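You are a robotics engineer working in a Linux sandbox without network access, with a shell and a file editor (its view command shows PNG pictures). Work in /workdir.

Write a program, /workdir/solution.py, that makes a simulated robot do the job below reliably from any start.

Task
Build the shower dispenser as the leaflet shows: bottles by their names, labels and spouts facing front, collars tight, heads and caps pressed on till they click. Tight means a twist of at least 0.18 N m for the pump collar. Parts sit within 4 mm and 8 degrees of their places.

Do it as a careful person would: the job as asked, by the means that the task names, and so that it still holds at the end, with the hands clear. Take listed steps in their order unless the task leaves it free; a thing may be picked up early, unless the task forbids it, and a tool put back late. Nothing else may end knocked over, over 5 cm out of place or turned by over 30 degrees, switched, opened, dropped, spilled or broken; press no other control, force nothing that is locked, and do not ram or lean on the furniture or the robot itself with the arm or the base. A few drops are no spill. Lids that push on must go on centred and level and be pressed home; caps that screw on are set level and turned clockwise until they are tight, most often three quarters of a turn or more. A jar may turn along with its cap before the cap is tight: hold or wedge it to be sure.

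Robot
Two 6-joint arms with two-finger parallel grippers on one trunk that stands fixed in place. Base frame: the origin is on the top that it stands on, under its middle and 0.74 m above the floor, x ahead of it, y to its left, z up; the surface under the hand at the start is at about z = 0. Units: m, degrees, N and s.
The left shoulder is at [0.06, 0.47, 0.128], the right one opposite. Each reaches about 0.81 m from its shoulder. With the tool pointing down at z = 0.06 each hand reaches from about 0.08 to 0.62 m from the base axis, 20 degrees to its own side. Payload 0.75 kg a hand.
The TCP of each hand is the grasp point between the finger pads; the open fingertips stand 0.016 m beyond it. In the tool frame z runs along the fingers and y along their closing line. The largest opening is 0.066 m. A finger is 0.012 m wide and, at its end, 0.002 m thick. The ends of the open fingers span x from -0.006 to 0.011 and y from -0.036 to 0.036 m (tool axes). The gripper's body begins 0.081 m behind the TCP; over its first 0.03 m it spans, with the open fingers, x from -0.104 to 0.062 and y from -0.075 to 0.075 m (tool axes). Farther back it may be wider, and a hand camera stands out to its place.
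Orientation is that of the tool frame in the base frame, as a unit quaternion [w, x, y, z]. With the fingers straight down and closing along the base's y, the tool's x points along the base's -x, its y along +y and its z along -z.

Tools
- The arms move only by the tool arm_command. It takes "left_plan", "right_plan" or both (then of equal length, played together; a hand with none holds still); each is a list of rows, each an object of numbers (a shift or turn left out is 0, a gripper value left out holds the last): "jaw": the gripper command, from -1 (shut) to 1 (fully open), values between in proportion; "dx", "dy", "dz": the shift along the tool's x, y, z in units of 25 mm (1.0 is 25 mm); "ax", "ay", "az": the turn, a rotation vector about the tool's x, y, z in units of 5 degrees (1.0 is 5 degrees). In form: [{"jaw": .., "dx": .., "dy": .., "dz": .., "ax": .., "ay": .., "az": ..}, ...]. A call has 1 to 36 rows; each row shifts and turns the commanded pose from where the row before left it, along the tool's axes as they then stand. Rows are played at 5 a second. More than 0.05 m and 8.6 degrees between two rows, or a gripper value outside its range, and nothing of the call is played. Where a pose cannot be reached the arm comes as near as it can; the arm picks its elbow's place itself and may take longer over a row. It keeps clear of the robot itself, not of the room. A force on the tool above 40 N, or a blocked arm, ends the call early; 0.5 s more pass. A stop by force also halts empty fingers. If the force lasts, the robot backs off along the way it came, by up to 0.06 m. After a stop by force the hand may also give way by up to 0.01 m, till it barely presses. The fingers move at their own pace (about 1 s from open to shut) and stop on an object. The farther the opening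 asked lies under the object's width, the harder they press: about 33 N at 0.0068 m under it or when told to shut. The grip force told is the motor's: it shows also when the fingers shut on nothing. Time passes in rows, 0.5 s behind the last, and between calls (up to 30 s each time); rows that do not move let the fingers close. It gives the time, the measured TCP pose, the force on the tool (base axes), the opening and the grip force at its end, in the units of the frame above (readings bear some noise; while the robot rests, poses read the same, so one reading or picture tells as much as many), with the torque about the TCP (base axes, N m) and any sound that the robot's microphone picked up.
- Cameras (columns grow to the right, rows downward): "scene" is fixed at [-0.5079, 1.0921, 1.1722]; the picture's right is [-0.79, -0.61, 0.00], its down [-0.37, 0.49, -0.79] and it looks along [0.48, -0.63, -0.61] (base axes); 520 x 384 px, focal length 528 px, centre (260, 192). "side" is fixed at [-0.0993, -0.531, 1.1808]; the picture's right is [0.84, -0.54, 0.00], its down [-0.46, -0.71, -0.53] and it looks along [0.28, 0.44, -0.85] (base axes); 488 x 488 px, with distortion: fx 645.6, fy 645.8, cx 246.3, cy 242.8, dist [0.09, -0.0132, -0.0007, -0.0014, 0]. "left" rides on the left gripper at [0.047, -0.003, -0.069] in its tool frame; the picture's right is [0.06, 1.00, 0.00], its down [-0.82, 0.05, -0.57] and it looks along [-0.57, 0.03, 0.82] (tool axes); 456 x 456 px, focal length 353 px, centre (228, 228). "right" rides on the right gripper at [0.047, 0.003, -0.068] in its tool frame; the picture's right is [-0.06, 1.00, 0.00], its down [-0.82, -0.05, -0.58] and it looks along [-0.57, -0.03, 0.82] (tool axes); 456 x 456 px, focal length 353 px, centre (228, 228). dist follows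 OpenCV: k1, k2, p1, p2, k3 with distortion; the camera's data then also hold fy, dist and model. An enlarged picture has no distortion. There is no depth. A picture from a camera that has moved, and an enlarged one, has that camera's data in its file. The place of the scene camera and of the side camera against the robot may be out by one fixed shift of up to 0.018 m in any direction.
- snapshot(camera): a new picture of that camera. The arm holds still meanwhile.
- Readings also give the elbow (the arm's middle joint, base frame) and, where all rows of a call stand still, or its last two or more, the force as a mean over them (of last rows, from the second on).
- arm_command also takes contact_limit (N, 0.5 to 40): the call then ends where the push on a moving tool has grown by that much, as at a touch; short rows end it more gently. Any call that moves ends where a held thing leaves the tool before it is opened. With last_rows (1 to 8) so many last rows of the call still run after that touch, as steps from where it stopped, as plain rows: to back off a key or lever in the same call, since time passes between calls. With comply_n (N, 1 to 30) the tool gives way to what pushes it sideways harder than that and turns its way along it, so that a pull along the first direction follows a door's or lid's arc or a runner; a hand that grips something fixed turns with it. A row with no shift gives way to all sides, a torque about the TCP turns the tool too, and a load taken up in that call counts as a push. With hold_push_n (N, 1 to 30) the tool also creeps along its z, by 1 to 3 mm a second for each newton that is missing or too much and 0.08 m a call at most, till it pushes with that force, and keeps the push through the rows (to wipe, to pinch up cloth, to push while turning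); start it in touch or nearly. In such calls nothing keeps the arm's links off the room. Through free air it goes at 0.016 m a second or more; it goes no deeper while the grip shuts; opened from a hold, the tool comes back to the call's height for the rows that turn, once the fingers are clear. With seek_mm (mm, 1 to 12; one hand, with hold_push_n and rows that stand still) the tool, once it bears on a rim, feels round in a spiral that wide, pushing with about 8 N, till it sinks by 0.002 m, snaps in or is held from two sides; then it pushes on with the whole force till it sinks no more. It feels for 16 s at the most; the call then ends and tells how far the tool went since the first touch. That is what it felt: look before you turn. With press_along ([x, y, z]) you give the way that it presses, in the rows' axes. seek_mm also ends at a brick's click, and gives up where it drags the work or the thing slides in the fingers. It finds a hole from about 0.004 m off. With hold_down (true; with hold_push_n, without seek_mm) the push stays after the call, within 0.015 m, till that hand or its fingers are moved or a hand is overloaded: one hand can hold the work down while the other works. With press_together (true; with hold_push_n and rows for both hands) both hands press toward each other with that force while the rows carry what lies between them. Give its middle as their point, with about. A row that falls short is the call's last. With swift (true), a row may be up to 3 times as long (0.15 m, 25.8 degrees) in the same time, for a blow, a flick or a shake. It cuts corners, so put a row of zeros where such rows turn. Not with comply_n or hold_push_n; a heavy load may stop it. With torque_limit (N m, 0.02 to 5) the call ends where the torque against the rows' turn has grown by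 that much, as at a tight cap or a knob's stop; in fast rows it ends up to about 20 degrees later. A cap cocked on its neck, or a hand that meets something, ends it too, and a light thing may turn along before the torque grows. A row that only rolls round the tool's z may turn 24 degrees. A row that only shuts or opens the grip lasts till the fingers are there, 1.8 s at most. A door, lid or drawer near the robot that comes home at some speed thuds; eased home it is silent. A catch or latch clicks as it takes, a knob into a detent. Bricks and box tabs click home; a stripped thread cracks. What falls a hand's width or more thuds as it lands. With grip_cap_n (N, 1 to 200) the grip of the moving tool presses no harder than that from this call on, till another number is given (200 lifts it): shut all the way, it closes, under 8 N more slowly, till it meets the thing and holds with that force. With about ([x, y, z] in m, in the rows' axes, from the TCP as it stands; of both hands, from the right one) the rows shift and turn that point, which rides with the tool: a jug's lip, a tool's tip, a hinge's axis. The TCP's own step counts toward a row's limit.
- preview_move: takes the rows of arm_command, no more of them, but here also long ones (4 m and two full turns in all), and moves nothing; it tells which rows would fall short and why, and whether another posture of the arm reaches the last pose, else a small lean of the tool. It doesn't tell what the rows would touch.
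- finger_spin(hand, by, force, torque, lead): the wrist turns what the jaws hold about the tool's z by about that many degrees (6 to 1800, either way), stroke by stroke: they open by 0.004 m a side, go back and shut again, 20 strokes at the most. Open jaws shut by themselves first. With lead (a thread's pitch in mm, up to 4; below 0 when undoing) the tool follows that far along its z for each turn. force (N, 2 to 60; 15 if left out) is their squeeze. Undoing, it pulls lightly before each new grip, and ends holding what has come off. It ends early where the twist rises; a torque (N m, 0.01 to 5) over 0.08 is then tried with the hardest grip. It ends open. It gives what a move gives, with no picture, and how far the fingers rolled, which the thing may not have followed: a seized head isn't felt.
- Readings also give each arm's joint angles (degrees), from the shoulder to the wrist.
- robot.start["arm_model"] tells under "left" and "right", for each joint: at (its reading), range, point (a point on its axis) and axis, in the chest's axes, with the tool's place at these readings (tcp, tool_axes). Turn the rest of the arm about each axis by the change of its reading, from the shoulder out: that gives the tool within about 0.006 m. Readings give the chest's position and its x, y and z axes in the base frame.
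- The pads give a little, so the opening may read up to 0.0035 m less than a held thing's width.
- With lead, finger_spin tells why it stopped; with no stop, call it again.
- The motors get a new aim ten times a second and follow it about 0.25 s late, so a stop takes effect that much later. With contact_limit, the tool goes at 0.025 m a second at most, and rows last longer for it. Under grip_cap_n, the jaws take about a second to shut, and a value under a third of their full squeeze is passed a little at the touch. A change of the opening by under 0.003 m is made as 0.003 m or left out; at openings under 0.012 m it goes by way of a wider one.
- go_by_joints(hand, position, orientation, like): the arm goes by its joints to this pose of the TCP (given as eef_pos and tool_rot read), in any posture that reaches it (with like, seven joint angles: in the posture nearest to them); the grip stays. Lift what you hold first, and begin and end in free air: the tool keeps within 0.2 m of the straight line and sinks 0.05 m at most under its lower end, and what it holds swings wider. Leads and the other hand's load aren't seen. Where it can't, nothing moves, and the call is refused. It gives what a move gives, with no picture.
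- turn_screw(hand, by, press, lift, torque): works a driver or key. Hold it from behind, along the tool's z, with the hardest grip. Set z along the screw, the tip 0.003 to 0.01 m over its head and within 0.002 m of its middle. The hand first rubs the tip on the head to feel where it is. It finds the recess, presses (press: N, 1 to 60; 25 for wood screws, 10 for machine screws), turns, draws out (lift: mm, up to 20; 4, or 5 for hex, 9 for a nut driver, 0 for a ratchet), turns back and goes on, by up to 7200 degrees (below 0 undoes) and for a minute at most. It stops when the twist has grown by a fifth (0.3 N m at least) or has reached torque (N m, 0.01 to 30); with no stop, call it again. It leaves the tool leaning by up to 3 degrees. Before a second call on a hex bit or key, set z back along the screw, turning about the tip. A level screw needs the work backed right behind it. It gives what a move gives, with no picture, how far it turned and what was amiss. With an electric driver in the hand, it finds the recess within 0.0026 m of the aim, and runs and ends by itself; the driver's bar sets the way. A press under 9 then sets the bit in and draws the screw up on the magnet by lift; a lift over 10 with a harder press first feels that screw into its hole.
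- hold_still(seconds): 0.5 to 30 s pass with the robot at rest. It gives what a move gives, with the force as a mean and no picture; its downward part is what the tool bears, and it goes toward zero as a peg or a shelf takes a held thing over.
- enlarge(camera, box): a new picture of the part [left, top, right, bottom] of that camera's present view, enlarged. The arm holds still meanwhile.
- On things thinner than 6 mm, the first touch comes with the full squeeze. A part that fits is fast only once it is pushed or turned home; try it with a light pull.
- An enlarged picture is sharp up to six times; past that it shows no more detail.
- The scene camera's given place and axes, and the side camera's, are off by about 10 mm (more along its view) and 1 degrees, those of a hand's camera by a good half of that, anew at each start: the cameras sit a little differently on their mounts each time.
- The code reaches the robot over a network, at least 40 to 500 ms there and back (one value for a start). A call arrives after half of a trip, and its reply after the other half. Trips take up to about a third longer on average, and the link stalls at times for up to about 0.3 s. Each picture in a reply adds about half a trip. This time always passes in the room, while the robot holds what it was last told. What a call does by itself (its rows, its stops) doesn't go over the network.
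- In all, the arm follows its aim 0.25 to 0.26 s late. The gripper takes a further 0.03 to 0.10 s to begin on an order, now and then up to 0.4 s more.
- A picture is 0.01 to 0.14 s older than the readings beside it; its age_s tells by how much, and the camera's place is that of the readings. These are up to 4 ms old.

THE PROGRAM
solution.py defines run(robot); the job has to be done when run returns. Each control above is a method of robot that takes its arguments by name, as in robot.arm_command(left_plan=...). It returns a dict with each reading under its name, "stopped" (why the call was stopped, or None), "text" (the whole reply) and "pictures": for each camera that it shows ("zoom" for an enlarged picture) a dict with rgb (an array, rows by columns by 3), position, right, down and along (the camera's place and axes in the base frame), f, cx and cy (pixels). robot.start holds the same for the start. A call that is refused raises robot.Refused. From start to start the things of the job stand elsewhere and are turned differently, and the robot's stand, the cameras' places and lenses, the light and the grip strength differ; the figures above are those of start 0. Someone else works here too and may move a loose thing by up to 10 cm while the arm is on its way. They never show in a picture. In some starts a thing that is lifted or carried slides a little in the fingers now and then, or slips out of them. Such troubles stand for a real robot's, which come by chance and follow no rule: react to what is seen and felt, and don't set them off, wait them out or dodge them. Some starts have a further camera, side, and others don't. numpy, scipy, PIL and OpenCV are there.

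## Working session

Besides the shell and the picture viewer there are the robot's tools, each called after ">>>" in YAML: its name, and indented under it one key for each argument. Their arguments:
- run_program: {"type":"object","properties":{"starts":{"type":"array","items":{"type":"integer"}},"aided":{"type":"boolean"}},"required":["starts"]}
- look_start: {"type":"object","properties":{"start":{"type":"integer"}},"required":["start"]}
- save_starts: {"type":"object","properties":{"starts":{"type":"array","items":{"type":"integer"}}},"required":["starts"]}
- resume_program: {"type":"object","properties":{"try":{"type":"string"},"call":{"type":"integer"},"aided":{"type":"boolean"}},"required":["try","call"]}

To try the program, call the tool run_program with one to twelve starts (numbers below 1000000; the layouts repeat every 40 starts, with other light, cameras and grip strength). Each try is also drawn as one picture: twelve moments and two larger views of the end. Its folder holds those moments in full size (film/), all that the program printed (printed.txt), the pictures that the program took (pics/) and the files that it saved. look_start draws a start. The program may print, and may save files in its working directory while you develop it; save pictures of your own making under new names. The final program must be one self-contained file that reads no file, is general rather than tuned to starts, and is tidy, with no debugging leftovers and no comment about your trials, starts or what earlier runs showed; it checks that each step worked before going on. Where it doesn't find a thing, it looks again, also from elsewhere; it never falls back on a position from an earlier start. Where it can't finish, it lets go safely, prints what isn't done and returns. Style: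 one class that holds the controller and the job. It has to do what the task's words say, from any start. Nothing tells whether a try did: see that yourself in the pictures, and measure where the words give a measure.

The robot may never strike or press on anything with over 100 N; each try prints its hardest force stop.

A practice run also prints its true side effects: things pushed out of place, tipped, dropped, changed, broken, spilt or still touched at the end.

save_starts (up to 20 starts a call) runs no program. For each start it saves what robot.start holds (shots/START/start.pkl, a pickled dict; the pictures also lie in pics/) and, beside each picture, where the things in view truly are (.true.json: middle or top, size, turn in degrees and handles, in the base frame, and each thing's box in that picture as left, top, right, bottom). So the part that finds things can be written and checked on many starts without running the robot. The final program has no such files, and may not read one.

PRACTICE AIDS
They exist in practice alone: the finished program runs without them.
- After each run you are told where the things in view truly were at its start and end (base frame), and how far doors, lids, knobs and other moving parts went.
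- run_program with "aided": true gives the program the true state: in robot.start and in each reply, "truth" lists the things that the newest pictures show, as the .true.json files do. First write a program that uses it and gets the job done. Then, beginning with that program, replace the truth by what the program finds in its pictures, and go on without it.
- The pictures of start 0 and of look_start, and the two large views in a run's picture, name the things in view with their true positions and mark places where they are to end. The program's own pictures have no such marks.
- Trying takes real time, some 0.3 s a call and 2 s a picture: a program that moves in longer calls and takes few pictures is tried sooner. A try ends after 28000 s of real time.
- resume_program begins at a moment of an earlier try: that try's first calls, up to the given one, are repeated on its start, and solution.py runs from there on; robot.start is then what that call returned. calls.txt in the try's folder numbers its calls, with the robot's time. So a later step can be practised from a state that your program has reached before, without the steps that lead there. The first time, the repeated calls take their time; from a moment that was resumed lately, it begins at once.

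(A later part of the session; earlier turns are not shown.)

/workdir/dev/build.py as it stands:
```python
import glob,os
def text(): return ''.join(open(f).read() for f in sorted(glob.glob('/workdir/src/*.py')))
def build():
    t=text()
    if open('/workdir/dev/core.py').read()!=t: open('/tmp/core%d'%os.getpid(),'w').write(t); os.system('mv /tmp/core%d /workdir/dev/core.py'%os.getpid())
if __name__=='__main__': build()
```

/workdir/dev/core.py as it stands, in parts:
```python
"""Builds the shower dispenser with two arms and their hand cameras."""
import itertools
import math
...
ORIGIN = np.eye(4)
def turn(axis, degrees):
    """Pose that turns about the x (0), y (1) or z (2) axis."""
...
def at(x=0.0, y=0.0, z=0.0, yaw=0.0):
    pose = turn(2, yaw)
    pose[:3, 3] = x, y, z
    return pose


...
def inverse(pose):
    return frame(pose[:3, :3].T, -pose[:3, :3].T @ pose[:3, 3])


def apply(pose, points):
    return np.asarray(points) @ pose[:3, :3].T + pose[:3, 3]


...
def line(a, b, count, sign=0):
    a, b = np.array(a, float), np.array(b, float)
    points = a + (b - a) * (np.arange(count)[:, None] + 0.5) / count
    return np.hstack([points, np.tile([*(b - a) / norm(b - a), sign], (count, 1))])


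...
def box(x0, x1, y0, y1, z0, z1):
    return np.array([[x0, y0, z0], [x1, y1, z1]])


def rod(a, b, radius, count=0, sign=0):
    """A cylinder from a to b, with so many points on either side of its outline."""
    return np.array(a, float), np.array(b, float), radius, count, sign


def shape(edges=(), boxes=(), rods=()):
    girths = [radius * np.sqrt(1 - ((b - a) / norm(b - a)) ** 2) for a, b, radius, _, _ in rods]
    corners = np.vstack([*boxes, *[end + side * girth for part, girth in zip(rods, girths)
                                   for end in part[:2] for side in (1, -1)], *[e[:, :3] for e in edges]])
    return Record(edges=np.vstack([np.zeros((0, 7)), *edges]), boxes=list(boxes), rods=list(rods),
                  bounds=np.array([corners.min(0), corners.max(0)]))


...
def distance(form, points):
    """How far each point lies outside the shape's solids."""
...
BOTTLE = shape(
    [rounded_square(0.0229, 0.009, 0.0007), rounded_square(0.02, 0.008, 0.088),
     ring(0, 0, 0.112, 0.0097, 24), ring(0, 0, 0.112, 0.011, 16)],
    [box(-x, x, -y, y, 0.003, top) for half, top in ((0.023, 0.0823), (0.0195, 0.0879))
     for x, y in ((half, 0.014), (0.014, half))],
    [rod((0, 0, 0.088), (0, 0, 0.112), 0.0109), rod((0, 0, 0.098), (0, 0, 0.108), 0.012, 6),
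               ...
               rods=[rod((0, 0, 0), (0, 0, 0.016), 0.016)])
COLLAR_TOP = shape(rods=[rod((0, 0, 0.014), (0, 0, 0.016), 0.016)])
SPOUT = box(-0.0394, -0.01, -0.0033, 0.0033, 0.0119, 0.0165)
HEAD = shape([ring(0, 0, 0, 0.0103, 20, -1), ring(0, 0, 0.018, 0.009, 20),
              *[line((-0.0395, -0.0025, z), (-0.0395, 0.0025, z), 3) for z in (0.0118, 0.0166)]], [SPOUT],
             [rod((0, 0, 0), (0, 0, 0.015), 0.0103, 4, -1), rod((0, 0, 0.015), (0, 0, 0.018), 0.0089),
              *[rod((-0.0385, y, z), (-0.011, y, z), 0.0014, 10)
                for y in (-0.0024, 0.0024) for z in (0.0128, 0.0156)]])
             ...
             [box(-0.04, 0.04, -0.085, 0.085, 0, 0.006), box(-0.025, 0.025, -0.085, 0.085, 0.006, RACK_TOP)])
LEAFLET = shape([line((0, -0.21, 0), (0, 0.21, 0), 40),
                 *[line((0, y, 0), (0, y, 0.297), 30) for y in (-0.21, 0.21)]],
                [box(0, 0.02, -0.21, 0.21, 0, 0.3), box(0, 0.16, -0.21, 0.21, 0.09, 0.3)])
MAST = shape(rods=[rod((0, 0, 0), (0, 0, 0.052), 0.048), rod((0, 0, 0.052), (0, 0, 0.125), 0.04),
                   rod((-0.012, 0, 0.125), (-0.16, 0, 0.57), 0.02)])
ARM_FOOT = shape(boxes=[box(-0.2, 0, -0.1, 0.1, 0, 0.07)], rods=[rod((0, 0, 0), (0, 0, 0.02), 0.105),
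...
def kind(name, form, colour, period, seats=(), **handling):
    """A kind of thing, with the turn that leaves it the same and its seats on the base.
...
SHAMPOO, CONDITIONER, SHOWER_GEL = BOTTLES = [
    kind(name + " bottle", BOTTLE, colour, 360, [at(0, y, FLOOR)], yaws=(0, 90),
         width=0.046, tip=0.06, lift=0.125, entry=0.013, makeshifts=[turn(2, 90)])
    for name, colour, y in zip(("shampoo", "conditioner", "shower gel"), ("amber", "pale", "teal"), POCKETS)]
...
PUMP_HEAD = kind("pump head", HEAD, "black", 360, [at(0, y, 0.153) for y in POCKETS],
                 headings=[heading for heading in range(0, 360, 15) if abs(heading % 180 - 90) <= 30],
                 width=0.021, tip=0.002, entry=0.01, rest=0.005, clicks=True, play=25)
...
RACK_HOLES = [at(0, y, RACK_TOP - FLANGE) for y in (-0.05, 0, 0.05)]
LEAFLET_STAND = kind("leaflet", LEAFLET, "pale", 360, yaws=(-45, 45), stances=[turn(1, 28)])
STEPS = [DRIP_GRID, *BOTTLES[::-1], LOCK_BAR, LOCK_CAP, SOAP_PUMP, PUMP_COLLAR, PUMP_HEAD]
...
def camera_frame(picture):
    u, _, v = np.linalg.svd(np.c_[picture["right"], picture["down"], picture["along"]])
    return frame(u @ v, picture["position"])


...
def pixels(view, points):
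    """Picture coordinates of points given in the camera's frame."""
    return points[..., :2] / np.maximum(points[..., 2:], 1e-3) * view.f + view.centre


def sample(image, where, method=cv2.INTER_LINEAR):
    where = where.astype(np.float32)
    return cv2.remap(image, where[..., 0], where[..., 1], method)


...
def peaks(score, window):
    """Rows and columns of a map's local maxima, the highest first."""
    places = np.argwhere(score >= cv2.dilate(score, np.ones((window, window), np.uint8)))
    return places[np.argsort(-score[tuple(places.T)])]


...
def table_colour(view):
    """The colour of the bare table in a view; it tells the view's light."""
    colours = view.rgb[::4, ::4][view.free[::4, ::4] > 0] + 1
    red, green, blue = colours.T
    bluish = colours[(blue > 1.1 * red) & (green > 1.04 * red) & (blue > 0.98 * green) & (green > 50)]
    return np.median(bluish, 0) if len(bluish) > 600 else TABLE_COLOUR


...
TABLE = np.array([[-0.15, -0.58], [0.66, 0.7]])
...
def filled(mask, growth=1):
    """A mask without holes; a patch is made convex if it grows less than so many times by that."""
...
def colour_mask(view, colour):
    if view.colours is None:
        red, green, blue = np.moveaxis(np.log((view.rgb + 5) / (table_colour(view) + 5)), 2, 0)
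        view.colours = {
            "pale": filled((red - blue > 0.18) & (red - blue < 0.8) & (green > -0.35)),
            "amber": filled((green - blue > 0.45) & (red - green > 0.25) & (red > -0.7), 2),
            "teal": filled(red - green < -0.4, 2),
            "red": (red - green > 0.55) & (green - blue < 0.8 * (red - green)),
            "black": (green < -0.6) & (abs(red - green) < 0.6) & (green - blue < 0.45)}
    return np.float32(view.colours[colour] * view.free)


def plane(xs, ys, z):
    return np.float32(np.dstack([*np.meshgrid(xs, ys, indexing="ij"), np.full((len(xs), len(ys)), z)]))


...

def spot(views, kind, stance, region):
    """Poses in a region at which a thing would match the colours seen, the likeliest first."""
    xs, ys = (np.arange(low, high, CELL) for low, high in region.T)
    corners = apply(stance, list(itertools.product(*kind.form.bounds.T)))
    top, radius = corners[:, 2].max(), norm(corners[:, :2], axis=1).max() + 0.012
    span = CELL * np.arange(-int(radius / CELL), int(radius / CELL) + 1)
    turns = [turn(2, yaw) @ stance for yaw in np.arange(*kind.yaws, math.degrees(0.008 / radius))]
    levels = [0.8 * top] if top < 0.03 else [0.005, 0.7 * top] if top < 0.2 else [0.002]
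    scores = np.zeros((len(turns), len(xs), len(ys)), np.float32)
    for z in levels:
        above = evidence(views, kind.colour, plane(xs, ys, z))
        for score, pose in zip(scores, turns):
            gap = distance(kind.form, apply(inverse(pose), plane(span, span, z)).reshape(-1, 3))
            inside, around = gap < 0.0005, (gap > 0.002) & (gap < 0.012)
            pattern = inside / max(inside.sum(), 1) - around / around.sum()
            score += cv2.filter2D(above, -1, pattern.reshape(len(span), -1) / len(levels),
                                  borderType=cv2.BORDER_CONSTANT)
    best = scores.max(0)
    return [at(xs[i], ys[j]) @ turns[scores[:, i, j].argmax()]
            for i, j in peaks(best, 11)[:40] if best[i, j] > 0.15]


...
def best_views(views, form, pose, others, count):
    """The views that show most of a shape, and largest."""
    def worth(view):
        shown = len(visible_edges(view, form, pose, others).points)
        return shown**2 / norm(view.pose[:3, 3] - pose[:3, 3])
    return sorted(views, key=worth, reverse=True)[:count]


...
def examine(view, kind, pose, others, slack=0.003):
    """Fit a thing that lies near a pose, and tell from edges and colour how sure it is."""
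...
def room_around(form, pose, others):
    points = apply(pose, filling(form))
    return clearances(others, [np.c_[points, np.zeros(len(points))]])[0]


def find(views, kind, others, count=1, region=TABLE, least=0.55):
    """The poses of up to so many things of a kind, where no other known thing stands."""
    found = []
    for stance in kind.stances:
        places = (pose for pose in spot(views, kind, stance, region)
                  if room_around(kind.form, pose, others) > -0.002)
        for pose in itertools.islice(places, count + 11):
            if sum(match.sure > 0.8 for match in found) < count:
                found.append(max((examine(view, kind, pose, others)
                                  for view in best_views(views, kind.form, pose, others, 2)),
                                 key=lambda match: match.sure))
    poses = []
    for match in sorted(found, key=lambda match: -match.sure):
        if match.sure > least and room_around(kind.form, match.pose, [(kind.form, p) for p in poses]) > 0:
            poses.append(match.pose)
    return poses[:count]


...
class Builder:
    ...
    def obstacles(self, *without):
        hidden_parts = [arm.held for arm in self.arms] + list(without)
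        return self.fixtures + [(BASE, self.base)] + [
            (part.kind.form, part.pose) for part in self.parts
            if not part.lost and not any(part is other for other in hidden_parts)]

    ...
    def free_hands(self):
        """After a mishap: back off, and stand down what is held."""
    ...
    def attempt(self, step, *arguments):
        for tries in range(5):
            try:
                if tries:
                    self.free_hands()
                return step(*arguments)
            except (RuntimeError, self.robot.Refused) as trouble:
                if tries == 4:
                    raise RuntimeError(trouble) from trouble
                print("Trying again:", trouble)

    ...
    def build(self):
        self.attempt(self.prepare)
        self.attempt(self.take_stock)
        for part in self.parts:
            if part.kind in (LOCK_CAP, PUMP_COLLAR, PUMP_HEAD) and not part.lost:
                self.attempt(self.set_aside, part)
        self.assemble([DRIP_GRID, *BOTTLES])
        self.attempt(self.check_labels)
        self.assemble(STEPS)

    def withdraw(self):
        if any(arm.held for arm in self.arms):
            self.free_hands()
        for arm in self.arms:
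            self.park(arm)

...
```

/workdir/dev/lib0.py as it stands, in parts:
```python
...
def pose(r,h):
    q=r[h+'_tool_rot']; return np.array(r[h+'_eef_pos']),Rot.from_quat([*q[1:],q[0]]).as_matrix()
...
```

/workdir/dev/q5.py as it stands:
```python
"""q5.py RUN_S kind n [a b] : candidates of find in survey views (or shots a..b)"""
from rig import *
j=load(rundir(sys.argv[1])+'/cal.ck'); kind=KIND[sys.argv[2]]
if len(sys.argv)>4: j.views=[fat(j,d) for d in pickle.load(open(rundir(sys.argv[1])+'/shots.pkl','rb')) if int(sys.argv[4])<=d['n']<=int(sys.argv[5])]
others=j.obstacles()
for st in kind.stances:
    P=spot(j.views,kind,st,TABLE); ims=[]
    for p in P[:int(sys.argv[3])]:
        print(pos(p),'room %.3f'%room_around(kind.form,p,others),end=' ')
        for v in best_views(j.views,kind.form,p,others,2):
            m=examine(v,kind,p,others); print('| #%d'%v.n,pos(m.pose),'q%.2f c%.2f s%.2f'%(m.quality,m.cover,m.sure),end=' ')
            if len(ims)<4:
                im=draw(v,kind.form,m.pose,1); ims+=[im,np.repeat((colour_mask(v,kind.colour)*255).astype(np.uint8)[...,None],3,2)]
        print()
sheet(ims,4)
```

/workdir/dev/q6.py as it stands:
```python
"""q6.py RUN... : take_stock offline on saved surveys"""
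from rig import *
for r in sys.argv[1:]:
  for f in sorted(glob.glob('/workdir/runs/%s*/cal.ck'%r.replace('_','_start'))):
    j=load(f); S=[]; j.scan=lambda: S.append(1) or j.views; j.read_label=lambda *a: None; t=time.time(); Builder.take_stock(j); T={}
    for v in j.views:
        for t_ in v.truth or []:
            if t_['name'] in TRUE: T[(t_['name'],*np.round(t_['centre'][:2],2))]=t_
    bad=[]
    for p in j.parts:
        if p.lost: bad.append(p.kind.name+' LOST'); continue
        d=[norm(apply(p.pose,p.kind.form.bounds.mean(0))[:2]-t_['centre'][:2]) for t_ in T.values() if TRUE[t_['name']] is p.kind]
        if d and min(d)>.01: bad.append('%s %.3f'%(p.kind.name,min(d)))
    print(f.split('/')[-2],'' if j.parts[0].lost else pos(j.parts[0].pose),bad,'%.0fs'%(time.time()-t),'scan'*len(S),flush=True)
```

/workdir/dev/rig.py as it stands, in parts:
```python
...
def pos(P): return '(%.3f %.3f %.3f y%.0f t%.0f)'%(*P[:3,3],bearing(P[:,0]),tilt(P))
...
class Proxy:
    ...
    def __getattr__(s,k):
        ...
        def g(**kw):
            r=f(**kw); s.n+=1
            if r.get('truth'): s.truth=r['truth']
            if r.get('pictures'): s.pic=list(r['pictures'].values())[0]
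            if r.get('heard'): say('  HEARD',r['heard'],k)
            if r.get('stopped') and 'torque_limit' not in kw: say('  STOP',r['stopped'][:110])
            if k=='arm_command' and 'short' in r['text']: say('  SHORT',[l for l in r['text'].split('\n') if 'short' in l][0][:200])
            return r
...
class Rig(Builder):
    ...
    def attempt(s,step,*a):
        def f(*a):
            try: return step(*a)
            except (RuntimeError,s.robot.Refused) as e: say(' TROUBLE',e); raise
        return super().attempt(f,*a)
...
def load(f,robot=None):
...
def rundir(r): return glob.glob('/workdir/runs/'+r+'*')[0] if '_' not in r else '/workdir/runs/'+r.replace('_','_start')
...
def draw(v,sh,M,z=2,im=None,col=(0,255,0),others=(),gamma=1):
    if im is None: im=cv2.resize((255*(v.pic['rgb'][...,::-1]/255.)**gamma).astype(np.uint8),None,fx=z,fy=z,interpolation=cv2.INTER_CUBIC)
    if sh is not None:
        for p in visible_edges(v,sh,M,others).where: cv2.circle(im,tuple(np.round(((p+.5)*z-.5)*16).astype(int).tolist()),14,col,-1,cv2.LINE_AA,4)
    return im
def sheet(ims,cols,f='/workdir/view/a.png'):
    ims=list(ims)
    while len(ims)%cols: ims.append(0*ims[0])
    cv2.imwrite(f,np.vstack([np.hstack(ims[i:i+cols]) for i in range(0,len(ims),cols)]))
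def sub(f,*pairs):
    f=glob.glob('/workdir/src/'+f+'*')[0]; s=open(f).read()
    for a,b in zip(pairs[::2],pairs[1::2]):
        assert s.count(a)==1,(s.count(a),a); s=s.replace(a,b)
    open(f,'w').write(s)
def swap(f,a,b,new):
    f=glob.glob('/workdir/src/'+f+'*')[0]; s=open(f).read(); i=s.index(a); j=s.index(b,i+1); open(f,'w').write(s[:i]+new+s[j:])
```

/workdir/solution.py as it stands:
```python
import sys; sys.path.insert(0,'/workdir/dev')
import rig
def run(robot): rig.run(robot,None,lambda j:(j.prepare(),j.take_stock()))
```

```bash
cd /workdir/dev && python3 - <<'E'
from rig import *
sub('32','peaks(best, max(11, len(span) // 8 * 2 + 1))[:40]','peaks(best, 11)[:40]')
E
python3 lint.py >/dev/null; cat > q7.py <<'E'
from rig import *
K=LEAFLET_STAND; B=lambda d:shape([LEAFLET.edges],[box(0,d,-.21,.21,0,.3)])
for r in sys.argv[1:]:
  for f in sorted(glob.glob('/workdir/runs/%s*/cal.ck'%r.replace('_','_start'))):
    j=load(f); out=[]
    for d in (.08,.16):
        K.form=B(d); K.coloured=B(.02); o=j.obstacles(); R=[]
        for i,p in enumerate([p for p in spot(j.views,K,K.stances[0],TABLE) if room_around(K.form,p,o)>-.002][:4]):
            R.append(max([(m.sure,i,m.quality,m.cover,pos(m.pose)) for v in best_views(j.views,K.form,p,o,2) for m in [examine(v,K,p,o)]]))
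            if R[-1][0]>.8: break
        out.append('s%.2f i%d q%.2f c%.2f %s'%max(R))
    print(f.split('/')[-2][2:].replace('start',''),*out,flush=True)
E
(OMP_NUM_THREADS=1 python3 q7.py 041 038_2 038_3 > /tmp/a.txt 2>&1 & OMP_NUM_THREADS=1 python3 q7.py 037 > /tmp/b.txt 2>&1; wait); cat /tmp/a.txt /tmp/b.txt | cut -c1-140
```

```text
1_69 s0.86 i1 q0.79 c0.86 (0.459 0.103 0.001 y-1 t28) s0.47 i0 q0.39 c0.59 (0.470 0.105 0.003 y1 t28)
8_23 s0.95 i0 q0.84 c0.95 (0.562 0.163 0.001 y1 t28) s0.69 i1 q0.38 c0.89 (0.543 0.166 -0.001 y4 t28)
8_24 s0.96 i3 q0.82 c0.96 (0.473 0.157 0.001 y13 t28) s0.96 i1 q0.81 c0.96 (0.473 0.156 0.002 y13 t28)
8_25 s0.89 i3 q0.79 c0.89 (0.527 0.085 0.001 y-6 t28) s0.95 i0 q0.79 c0.95 (0.529 0.088 -0.002 y-6 t28)
8_26 s0.77 i3 q0.73 c0.77 (0.506 -0.093 0.001 y-0 t28) s0.62 i0 q0.35 c0.82 (0.500 -0.087 -0.003 y-0 t28)
8_27 s0.74 i0 q0.58 c0.75 (0.558 0.066 0.004 y1 t28) s0.57 i0 q0.32 c0.80 (0.524 0.039 0.001 y12 t28)
8_28 s0.51 i0 q0.54 c0.55 (0.566 0.065 -0.000 y-1 t28) s0.90 i3 q0.78 c0.90 (0.537 0.058 0.000 y1 t28)
8_29 s0.92 i1 q0.69 c0.92 (0.458 0.103 0.001 y-2 t28) s0.48 i0 q0.42 c0.58 (0.470 0.100 0.002 y1 t28)
8_30 s0.92 i2 q0.72 c0.92 (0.456 0.163 0.001 y0 t28) s0.36 i1 q0.66 c0.36 (0.472 0.156 0.003 y2 t28)
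8_31 s0.91 i0 q0.97 c0.91 (0.563 0.031 0.001 y-3 t28) s0.54 i0 q0.27 c0.80 (0.528 0.050 -0.000 y-13 t28)
8_32 s0.92 i3 q0.93 c0.92 (0.507 0.003 0.000 y1 t28) s0.95 i0 q0.84 c0.95 (0.509 0.002 -0.003 y1 t28)
8_33 s0.94 i0 q0.97 c0.94 (0.559 0.166 0.003 y-0 t28) s0.50 i0 q0.40 c0.62 (0.523 0.185 0.000 y-12 t28)
7_11 s0.93 i1 q0.84 c0.93 (0.427 0.060 0.000 y-6 t28) s0.94 i1 q1.00 c0.94 (0.427 0.061 -0.000 y-5 t28)
7_12 s0.91 i1 q0.87 c0.91 (0.472 -0.005 -0.000 y-0 t28) s0.93 i0 q0.90 c0.93 (0.472 -0.005 0.001 y-0 t28)
7_13 s0.90 i0 q0.68 c0.90 (0.558 0.038 0.002 y1 t28) s0.55 i1 q0.30 c0.79 (0.518 0.057 -0.001 y-11 t28)
7_14 s0.95 i1 q0.81 c0.95 (0.468 0.174 0.000 y4 t28) s0.95 i0 q0.80 c0.95 (0.468 0.176 0.001 y4 t28)
7_15 s0.91 i1 q0.90 c0.91 (0.520 -0.017 0.001 y1 t28) s0.61 i0 q0.31 c0.85 (0.496 -0.002 -0.001 y-6 t28)
7_16 s0.96 i1 q0.79 c0.96 (0.458 0.199 -0.000 y-12 t28) s0.96 i1 q0.79 c0.96 (0.457 0.200 0.000 y-12 t28)
7_17 s0.88 i3 q0.84 c0.88 (0.485 -0.089 -0.002 y2 t28) s0.94 i0 q0.69 c0.94 (0.485 -0.093 0.001 y1 t28)
7_18 s0.96 i1 q0.87 c0.96 (0.505 0.086 0.001 y-0 t28) s0.96 i0 q0.87 c0.96 (0.505 0.085 0.000 y-0 t28)
7_19 s0.91 i0 q0.83 c0.91 (0.569 0.090 0.004 y-1 t28) s0.88 i2 q0.68 c0.88 (0.569 0.091 -0.000 y-0 t28)
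7_20 s0.35 i0 q0.39 c0.45 (0.565 -0.098 0.000 y1 t28) s0.77 i0 q0.53 c0.82 (0.514 -0.101 -0.002 y-2 t28)
7_21 s0.88 i1 q0.93 c0.88 (0.547 -0.130 0.004 y6 t28) s0.53 i0 q0.25 c0.82 (0.523 -0.138 0.001 y12 t28)
7_22 s0.78 i0 q0.73 c0.78 (0.560 0.075 0.003 y3 t28) s0.65 i0 q0.37 c0.85 (0.527 0.051 0.000 y12 t28)
```

```bash
cd /workdir/dev && python3 - <<'E'
from rig import *
swap('22','LEAFLET = shape','MAST =','''LEAFLET = shape([line((0, -0.21, 0), (0, 0.21, 0), 40),
                 *[line((0, y, 0), (0, y, 0.297), 30) for y in (-0.21, 0.21)]],
                [box(0, 0.16, -0.21, 0.21, 0, 0.3)])
LEAFLET_FRONT = shape(boxes=[box(0, 0.02, -0.21, 0.21, 0, 0.3)])
''')
sub('22','rod((0, 0, 0.014), (0, 0, 0.016), 0.016)','rod((0, 0, 0.013), (0, 0, 0.016), 0.016)')
sub('24','stances=[turn(1, 28)])','stances=[turn(1, 28)],\n                     coloured=LEAFLET_FRONT)')
sub('32','''            gap = distance(kind.form, apply(inverse(pose), plane(span, span, z)).reshape(-1, 3))
            inside, around = gap < 0.0005, (gap > 0.002) & (gap < 0.012)
            pattern = inside / max(inside.sum(), 1) - around / around.sum()
''','''            points = apply(inverse(pose), plane(span, span, z)).reshape(-1, 3)
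            pattern = (stencil(kind.form, points) + stencil(kind.coloured, points)) / 2
''','def spot(views','''def stencil(form, points):
    """Weights for points that set what lies inside a shape against what lies around it."""
    gap = distance(form, points)
    inside, around = gap < 0.0005, (gap > 0.002) & (gap < 0.012)
    return inside / max(inside.sum(), 1) - around / around.sum()


def spot(views''')
E
python3 lint.py | tail -1; (OMP_NUM_THREADS=1 python3 q6.py 041 038 037_1 > /tmp/a.txt 2>&1 & OMP_NUM_THREADS=1 python3 q6.py 037_2 034 > /tmp/b.txt 2>&1; wait); cat /tmp/a.txt /tmp/b.txt | sed 's/start//; s/ t28//' | cut -c1-100 | paste - -
```

```text
lines 1909 long []
041_69 (0.459 0.103 0.001 y-1) ['pump head LOST'] 27s scan	038_16 (0.457 0.200 0.000 y-12) [] 22s 
038_23 (0.562 0.163 0.000 y1) [] 17s 	038_24 (0.473 0.156 0.002 y13) [] 22s 
038_25 (0.528 0.085 0.001 y-6) [] 17s 	038_26 (0.506 -0.093 0.001 y-0) [] 17s 
038_27 (0.556 0.054 0.001 y4) [] 17s 	038_28 (0.537 0.059 0.001 y1) [] 17s 
038_29 (0.458 0.103 0.001 y-2) [] 19s 	038_30 (0.456 0.163 0.001 y-0) [] 17s 
038_31 (0.563 0.032 0.000 y-2) [] 20s 	038_32 (0.507 0.003 0.000 y1) [] 16s 
038_33 (0.558 0.166 0.004 y-0) [] 16s 	037_11 (0.427 0.061 -0.000 y-5) [] 25s 
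037_12 (0.472 -0.005 0.000 y-0) [] 17s 	037_13 (0.559 0.037 0.000 y2) [] 17s 
037_14 (0.468 0.175 0.001 y4) [] 17s 	037_15 (0.519 -0.016 0.001 y1) [] 17s 
037_16 (0.457 0.200 0.000 y-12) [] 23s 	037_17 (0.484 -0.093 0.001 y1) [] 17s 
037_18 (0.505 0.085 0.001 y-0) [] 18s 	037_19 (0.569 0.090 0.004 y-1) [] 17s 
037_20 (0.530 -0.103 0.001 y1) [] 17s 	037_21 (0.546 -0.129 0.002 y5) [] 19s 
037_22 (0.558 0.059 0.000 y5) [] 16s 	034_0 (0.504 0.156 0.003 y-4) [] 16s 
034_1 (0.410 -0.052 0.000 y9) [] 17s 	034_10 (0.533 0.011 0.002 y-5) [] 21s 
034_11 (0.427 0.061 -0.000 y-5) [] 23s 	034_2 (0.546 0.037 0.001 y3) [] 17s 
034_3 (0.556 -0.031 0.002 y1) [] 17s 	034_4 (0.439 0.173 0.001 y9) [] 17s 
034_5 (0.569 -0.014 0.000 y1) [] 17s 	034_6 (0.483 -0.030 0.001 y6) [] 21s 
034_7 (0.574 -0.046 -0.001 y-1) [] 16s 	034_8 (0.574 0.028 0.001 y-0) [] 16s 
034_9 (0.516 0.087 0.001 y-1) [] 17s 	
```

```bash
cd /workdir/dev; python3 q5.py 041_69 "pump head" 26 | awk '{print NR, $0}' | grep -vE "room -0" | cut -c1-150 | head -22
```

```text
1 (0.100 -0.075 0.000 y17 t0) room 0.060 | #56 (0.101 -0.075 -0.000 y20 t0) q0.55 c0.81 s0.76 | #14 (0.101 -0.074 -0.000 y17 t0) q0.90 c0.95 s0.95 
2 (0.190 -0.280 0.000 y9 t0) room 0.101 | #50 (0.189 -0.280 0.000 y11 t0) q0.55 c0.85 s0.81 | #42 (0.189 -0.279 -0.000 y12 t0) q0.80 c0.98 s0.98 
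3 (0.133 -0.228 0.000 y0 t0) room 1.000 | #50 (0.132 -0.229 0.000 y-2 t0) q0.54 c0.57 s0.54 | #28 (0.132 -0.228 0.000 y-0 t0) q0.66 c0.46 s0.46 
6 (0.075 -0.085 0.000 y-152 t0) room 0.057 | #56 (0.074 -0.087 -0.000 y-153 t0) q0.28 c0.44 s0.30 | #46 (0.073 -0.079 0.000 y-147 t0) q0.40 c0.18 s0.1
7 (0.160 -0.285 0.000 y-169 t0) room 0.095 | #50 (0.160 -0.286 0.000 y-168 t0) q0.40 c0.38 s0.31 | #42 (0.158 -0.285 0.000 y-176 t0) q0.26 c0.44 s0.29
9 (0.105 -0.228 0.000 y-178 t0) room 1.000 | #50 (0.103 -0.228 0.000 y-178 t0) q0.32 c0.24 s0.17 | #44 (0.099 -0.223 -0.000 y-173 t0) q0.34 c0.18 s0.1
11 (0.468 -0.065 0.000 y-82 t0) room 1.000 | #52 (0.465 -0.064 -0.000 y-81 t0) q0.40 c0.26 s0.21 | #20 (0.464 -0.064 -0.001 y-84 t0) q0.46 c0.32 s0.28
16 (0.470 0.070 0.000 y78 t0) room 1.000 | #54 (0.470 0.063 -0.001 y83 t0) q0.44 c0.14 s0.12 | #52 (0.469 0.067 -0.000 y78 t0) q0.42 c0.26 s0.21 
```

```bash
cd /workdir/dev && python3 - <<'E'
from rig import *
j=load(rundir('041_69')+'/cal.ck'); ims=[]; P=at(.132,-.228,0,0)
for v in j.views:
    if v.n in (50,28,42): ims+=[draw(v,None,None,1)]
for v in j.views:
    if v.n in (50,28,42): ims+=[np.repeat((colour_mask(v,'black')*255).astype(np.uint8)[...,None],3,2)]; print(v.n,table_colour(v),np.log((sample(v.rgb,pixels(v,apply(inverse(v.pose)@P,[[(0,0,.018)]])))+5)/(table_colour(v)+5)))
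sheet(ims,3)
for v in best_views(j.views,HEAD,P,j.obstacles(),6): m=examine(v,PUMP_HEAD,P,j.obstacles()); print(v.n,'q%.2f c%.2f'%(m.quality,m.cover))
E
```

```text
28 [120.4334 145.8771 160.2669] [[[-0.2485 -0.4414 -0.5743]]]
42 [108.9906 132.2191 145.7058] [[[-1.1476 -1.333  -1.4303]]]
50 [108.6533 132.0602 145.9053] [[[-0.3333 -0.5328 -0.6768]]]
50 q0.54 c0.57
28 q0.63 c0.46
26 q0.68 c0.62
44 q0.70 c0.98
40 q0.67 c0.94
14 q0.71 c0.97
```

View /workdir/view/a.png

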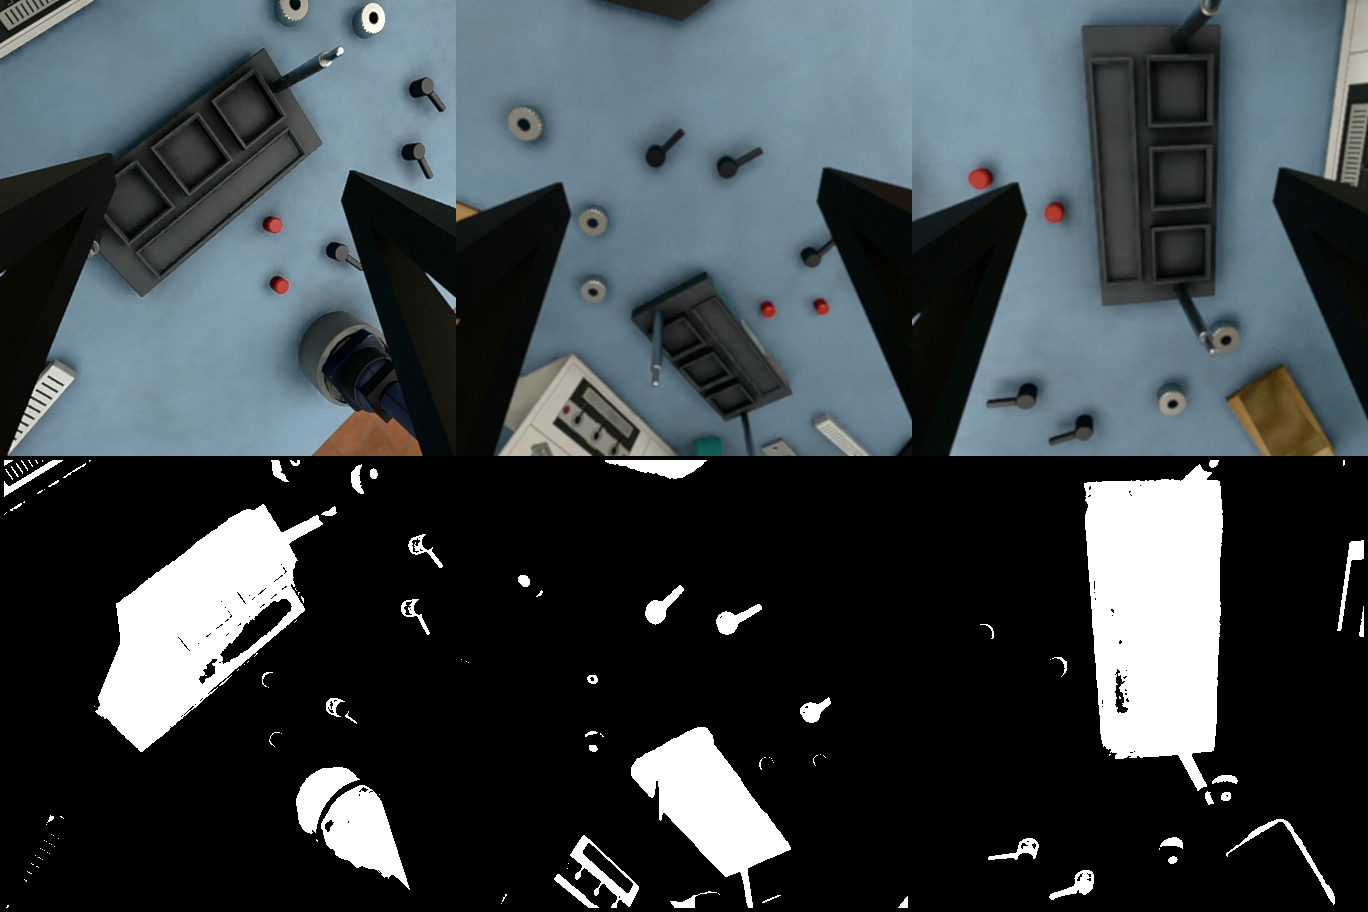

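```bash
cd /workdir/dev && python3 - <<'E'
from rig import *
sub('32','''        view.colours = {
            "pale": filled((red - blue > 0.18) & (red - blue < 0.8) & (green > -0.35)),''','''        grey = (red - blue > 0.18) & (red - blue < 0.8)
        view.colours = {
            "pale": filled(grey & (green > -0.35)),''','''(green - blue < 0.45)}''','''(green - blue < 0.45) | grey & (green < -0.35)}''',
'''                found.append(max((examine(view, kind, pose, others)
                                  for view in best_views(views, kind.form, pose, others, 2)),
                                 key=lambda match: match.sure))
''','''                found.append(surest(views, kind, pose, others))
''','def find(views','''def surest(views, kind, pose, others):
    """The best match near a pose in two views, or in more of them while it is doubtful."""
    matches = []
    for view in best_views(views, kind.form, pose, others, 4):
        if len(matches) < 2 or 0.35 < max(match.sure for match in matches) < 0.8:
            matches.append(examine(view, kind, pose, others))
    return max(matches, key=lambda match: match.sure)


def find(views''')
ims=[]
for s in range(40):
    d=pickle.load(open('/workdir/shots/%d/start.pkl'%s,'rb')); p=d['pictures']['scene']; C=camera_frame(p)
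    g=plane(np.arange(.8,.2,-.003),np.arange(.95,.25,-.003),0.02); l=apply(inverse(C),g); w=l[...,:2]/l[...,2:]*p['f']+[p['cx'],p['cy']]
    im=sample(np.ascontiguousarray(np.array(p['rgb'])[...,::-1]),w); cv2.putText(im,str(s),(3,195),0,.5,(0,0,255),1)
    cv2.line(im,(0,100),(150,100),(0,255,0)); cv2.line(im,(150,0),(150,100),(0,255,0)); ims.append(cv2.resize(im,None,fx=.75,fy=.75))
sheet(ims,8)
E
python3 lint.py | tail -1
```

```text
lines 1917 long []
```

View /workdir/view/a.png

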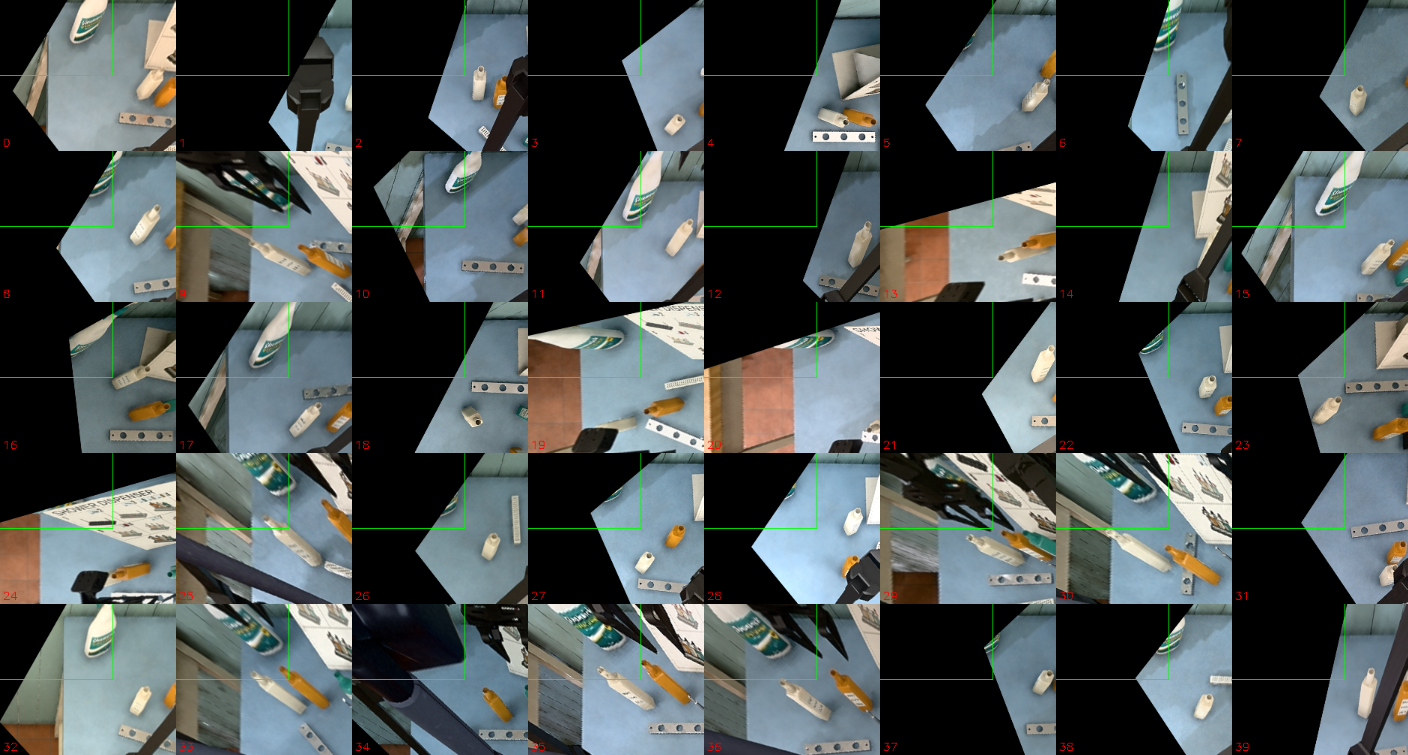

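```bash
cd /workdir/dev && grep -h -A25 '"glass' ../shots/11/pics/*.true.json ../shots/11/*.true.json 2>/dev/null | tr -d ' \n' | grep -o '"glass[^}]*}' | head -1; cat > q8.py <<'E'
from rig import *
K=kind('spray',shape(rods=[rod((0,0,0),(0,0,.14),.036,14),rod((0,0,.14),(0,0,.26),.045)]),'teal',15,coloured=shape(rods=[rod((0,0,.015),(0,0,.1),.036)]))
K=kind('spray',shape(rods=[rod((0,0,0),(0,0,.11),.036,14)]),'teal',15)
ims=[]
for r in sys.argv[1:]:
  for f in sorted(glob.glob('/workdir/runs/%s*/cal.ck'%r.replace('_','_start'))):
    j=load(f); o=j.obstacles(); o+=[(BOTTLE,p) for p in find(j.views,SHOWER_GEL,o)]; R=[]
    for p in [p for p in spot(j.views,K,ORIGIN,TABLE) if room_around(K.form,p,o)>-.002][:3]:
        m=surest(j.views,K,p,o); R.append(m)
    print(f.split('/')[-2],*['q%.2f c%.2f %s'%(m.quality,m.cover,m.pose[:2,3].round(2)) for m in R])
    if R and len(ims)<8: v=best_views(j.views,K.form,R[0].pose,o,1)[0]; ims+=[draw(v,K.form,R[0].pose,.7),cv2.resize(np.repeat((colour_mask(v,'teal')*255).astype(np.uint8)[...,None],3,2),None,fx=.7,fy=.7)]
sheet(ims,4)
E
python3 q8.py 037_1 038_3
```

```text
"glasscleanertrigger","centre":[0.535,0.553,0.225],"handles":[[0.532,0.559,0.22]],"moves":"turns","axis":[-0.91,-0.42,0.0],"pivot":[0.536,0.549,0.248],"now":-0.0,"shut_open":[0.0,20.0],"box":[324,336,352,405]}
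037_start11
037_start12 q0.73 c0.24 [0.65 0.53]
037_start13
037_start14 q0.56 c0.22 [0.6 0.6] q0.58 c0.24 [0.62 0.61]
037_start15 q0.41 c0.17 [0.62 0.55]
037_start16 q0.63 c0.25 [0.62 0.66]
037_start17 q0.43 c0.19 [0.62 0.55] q0.61 c0.19 [0.6  0.58]
037_start18 q0.54 c0.31 [0.62 0.66]
037_start19 q0.78 c0.22 [0.65 0.63] q0.66 c0.22 [0.63 0.62]
038_start30 q0.77 c0.26 [0.65 0.64] q0.63 c0.25 [0.63 0.63]
038_start31 q0.00 c-0.11 [-0.02  0.62] q0.53 c0.21 [0.65 0.63]
038_start32 q0.51 c0.19 [0.61 0.55] q0.54 c0.19 [0.6  0.58]
038_start33 q0.52 c0.23 [0.65 0.63] q0.73 c0.29 [0.63 0.63]
```

View /workdir/view/a.png

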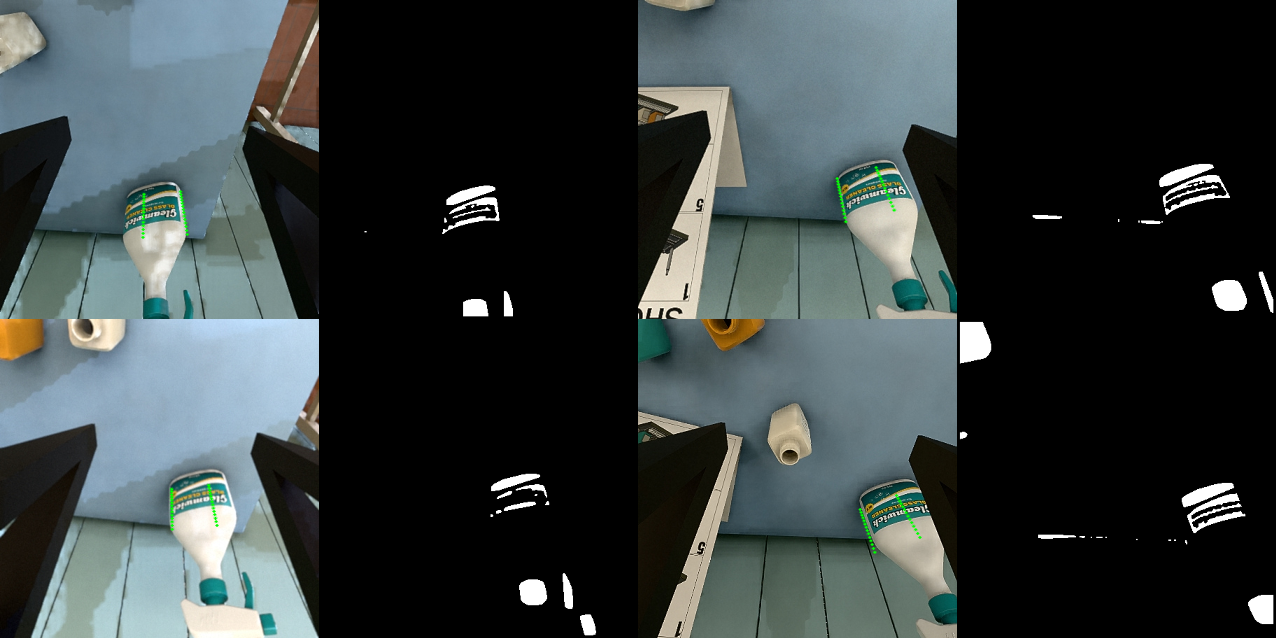

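```bash
cd /workdir/dev && python3 - <<'E'
from rig import *
sub('00','import itertools','import contextlib\nimport itertools')
sub('40','''                self.attempt(self.set_aside, part)''','''                with contextlib.suppress(RuntimeError):  # it is only a precaution
                    self.attempt(self.set_aside, part)''',
'''                if tries:
''','''                if tries or any(arm.held for arm in self.arms):
''','''        if any(arm.held for arm in self.arms):
            self.free_hands()
        for arm''','''        for arm''')
E
python3 lint.py | tail -1; (OMP_NUM_THREADS=1 python3 q6.py 041 038 > /tmp/a.txt 2>&1 & OMP_NUM_THREADS=1 python3 q6.py 037 > /tmp/b.txt 2>&1; wait); cat /tmp/a.txt /tmp/b.txt | grep -vc '\[\] ..s $'; cat /tmp/a.txt /tmp/b.txt | grep -v '\[\] ..s $'; cd ..; printf "import sys; sys.path.insert(0,'/workdir/dev')\nfrom rig import run\n" > solution.py; cp -r src src_042
```

```text
lines 1917 long []
0
```

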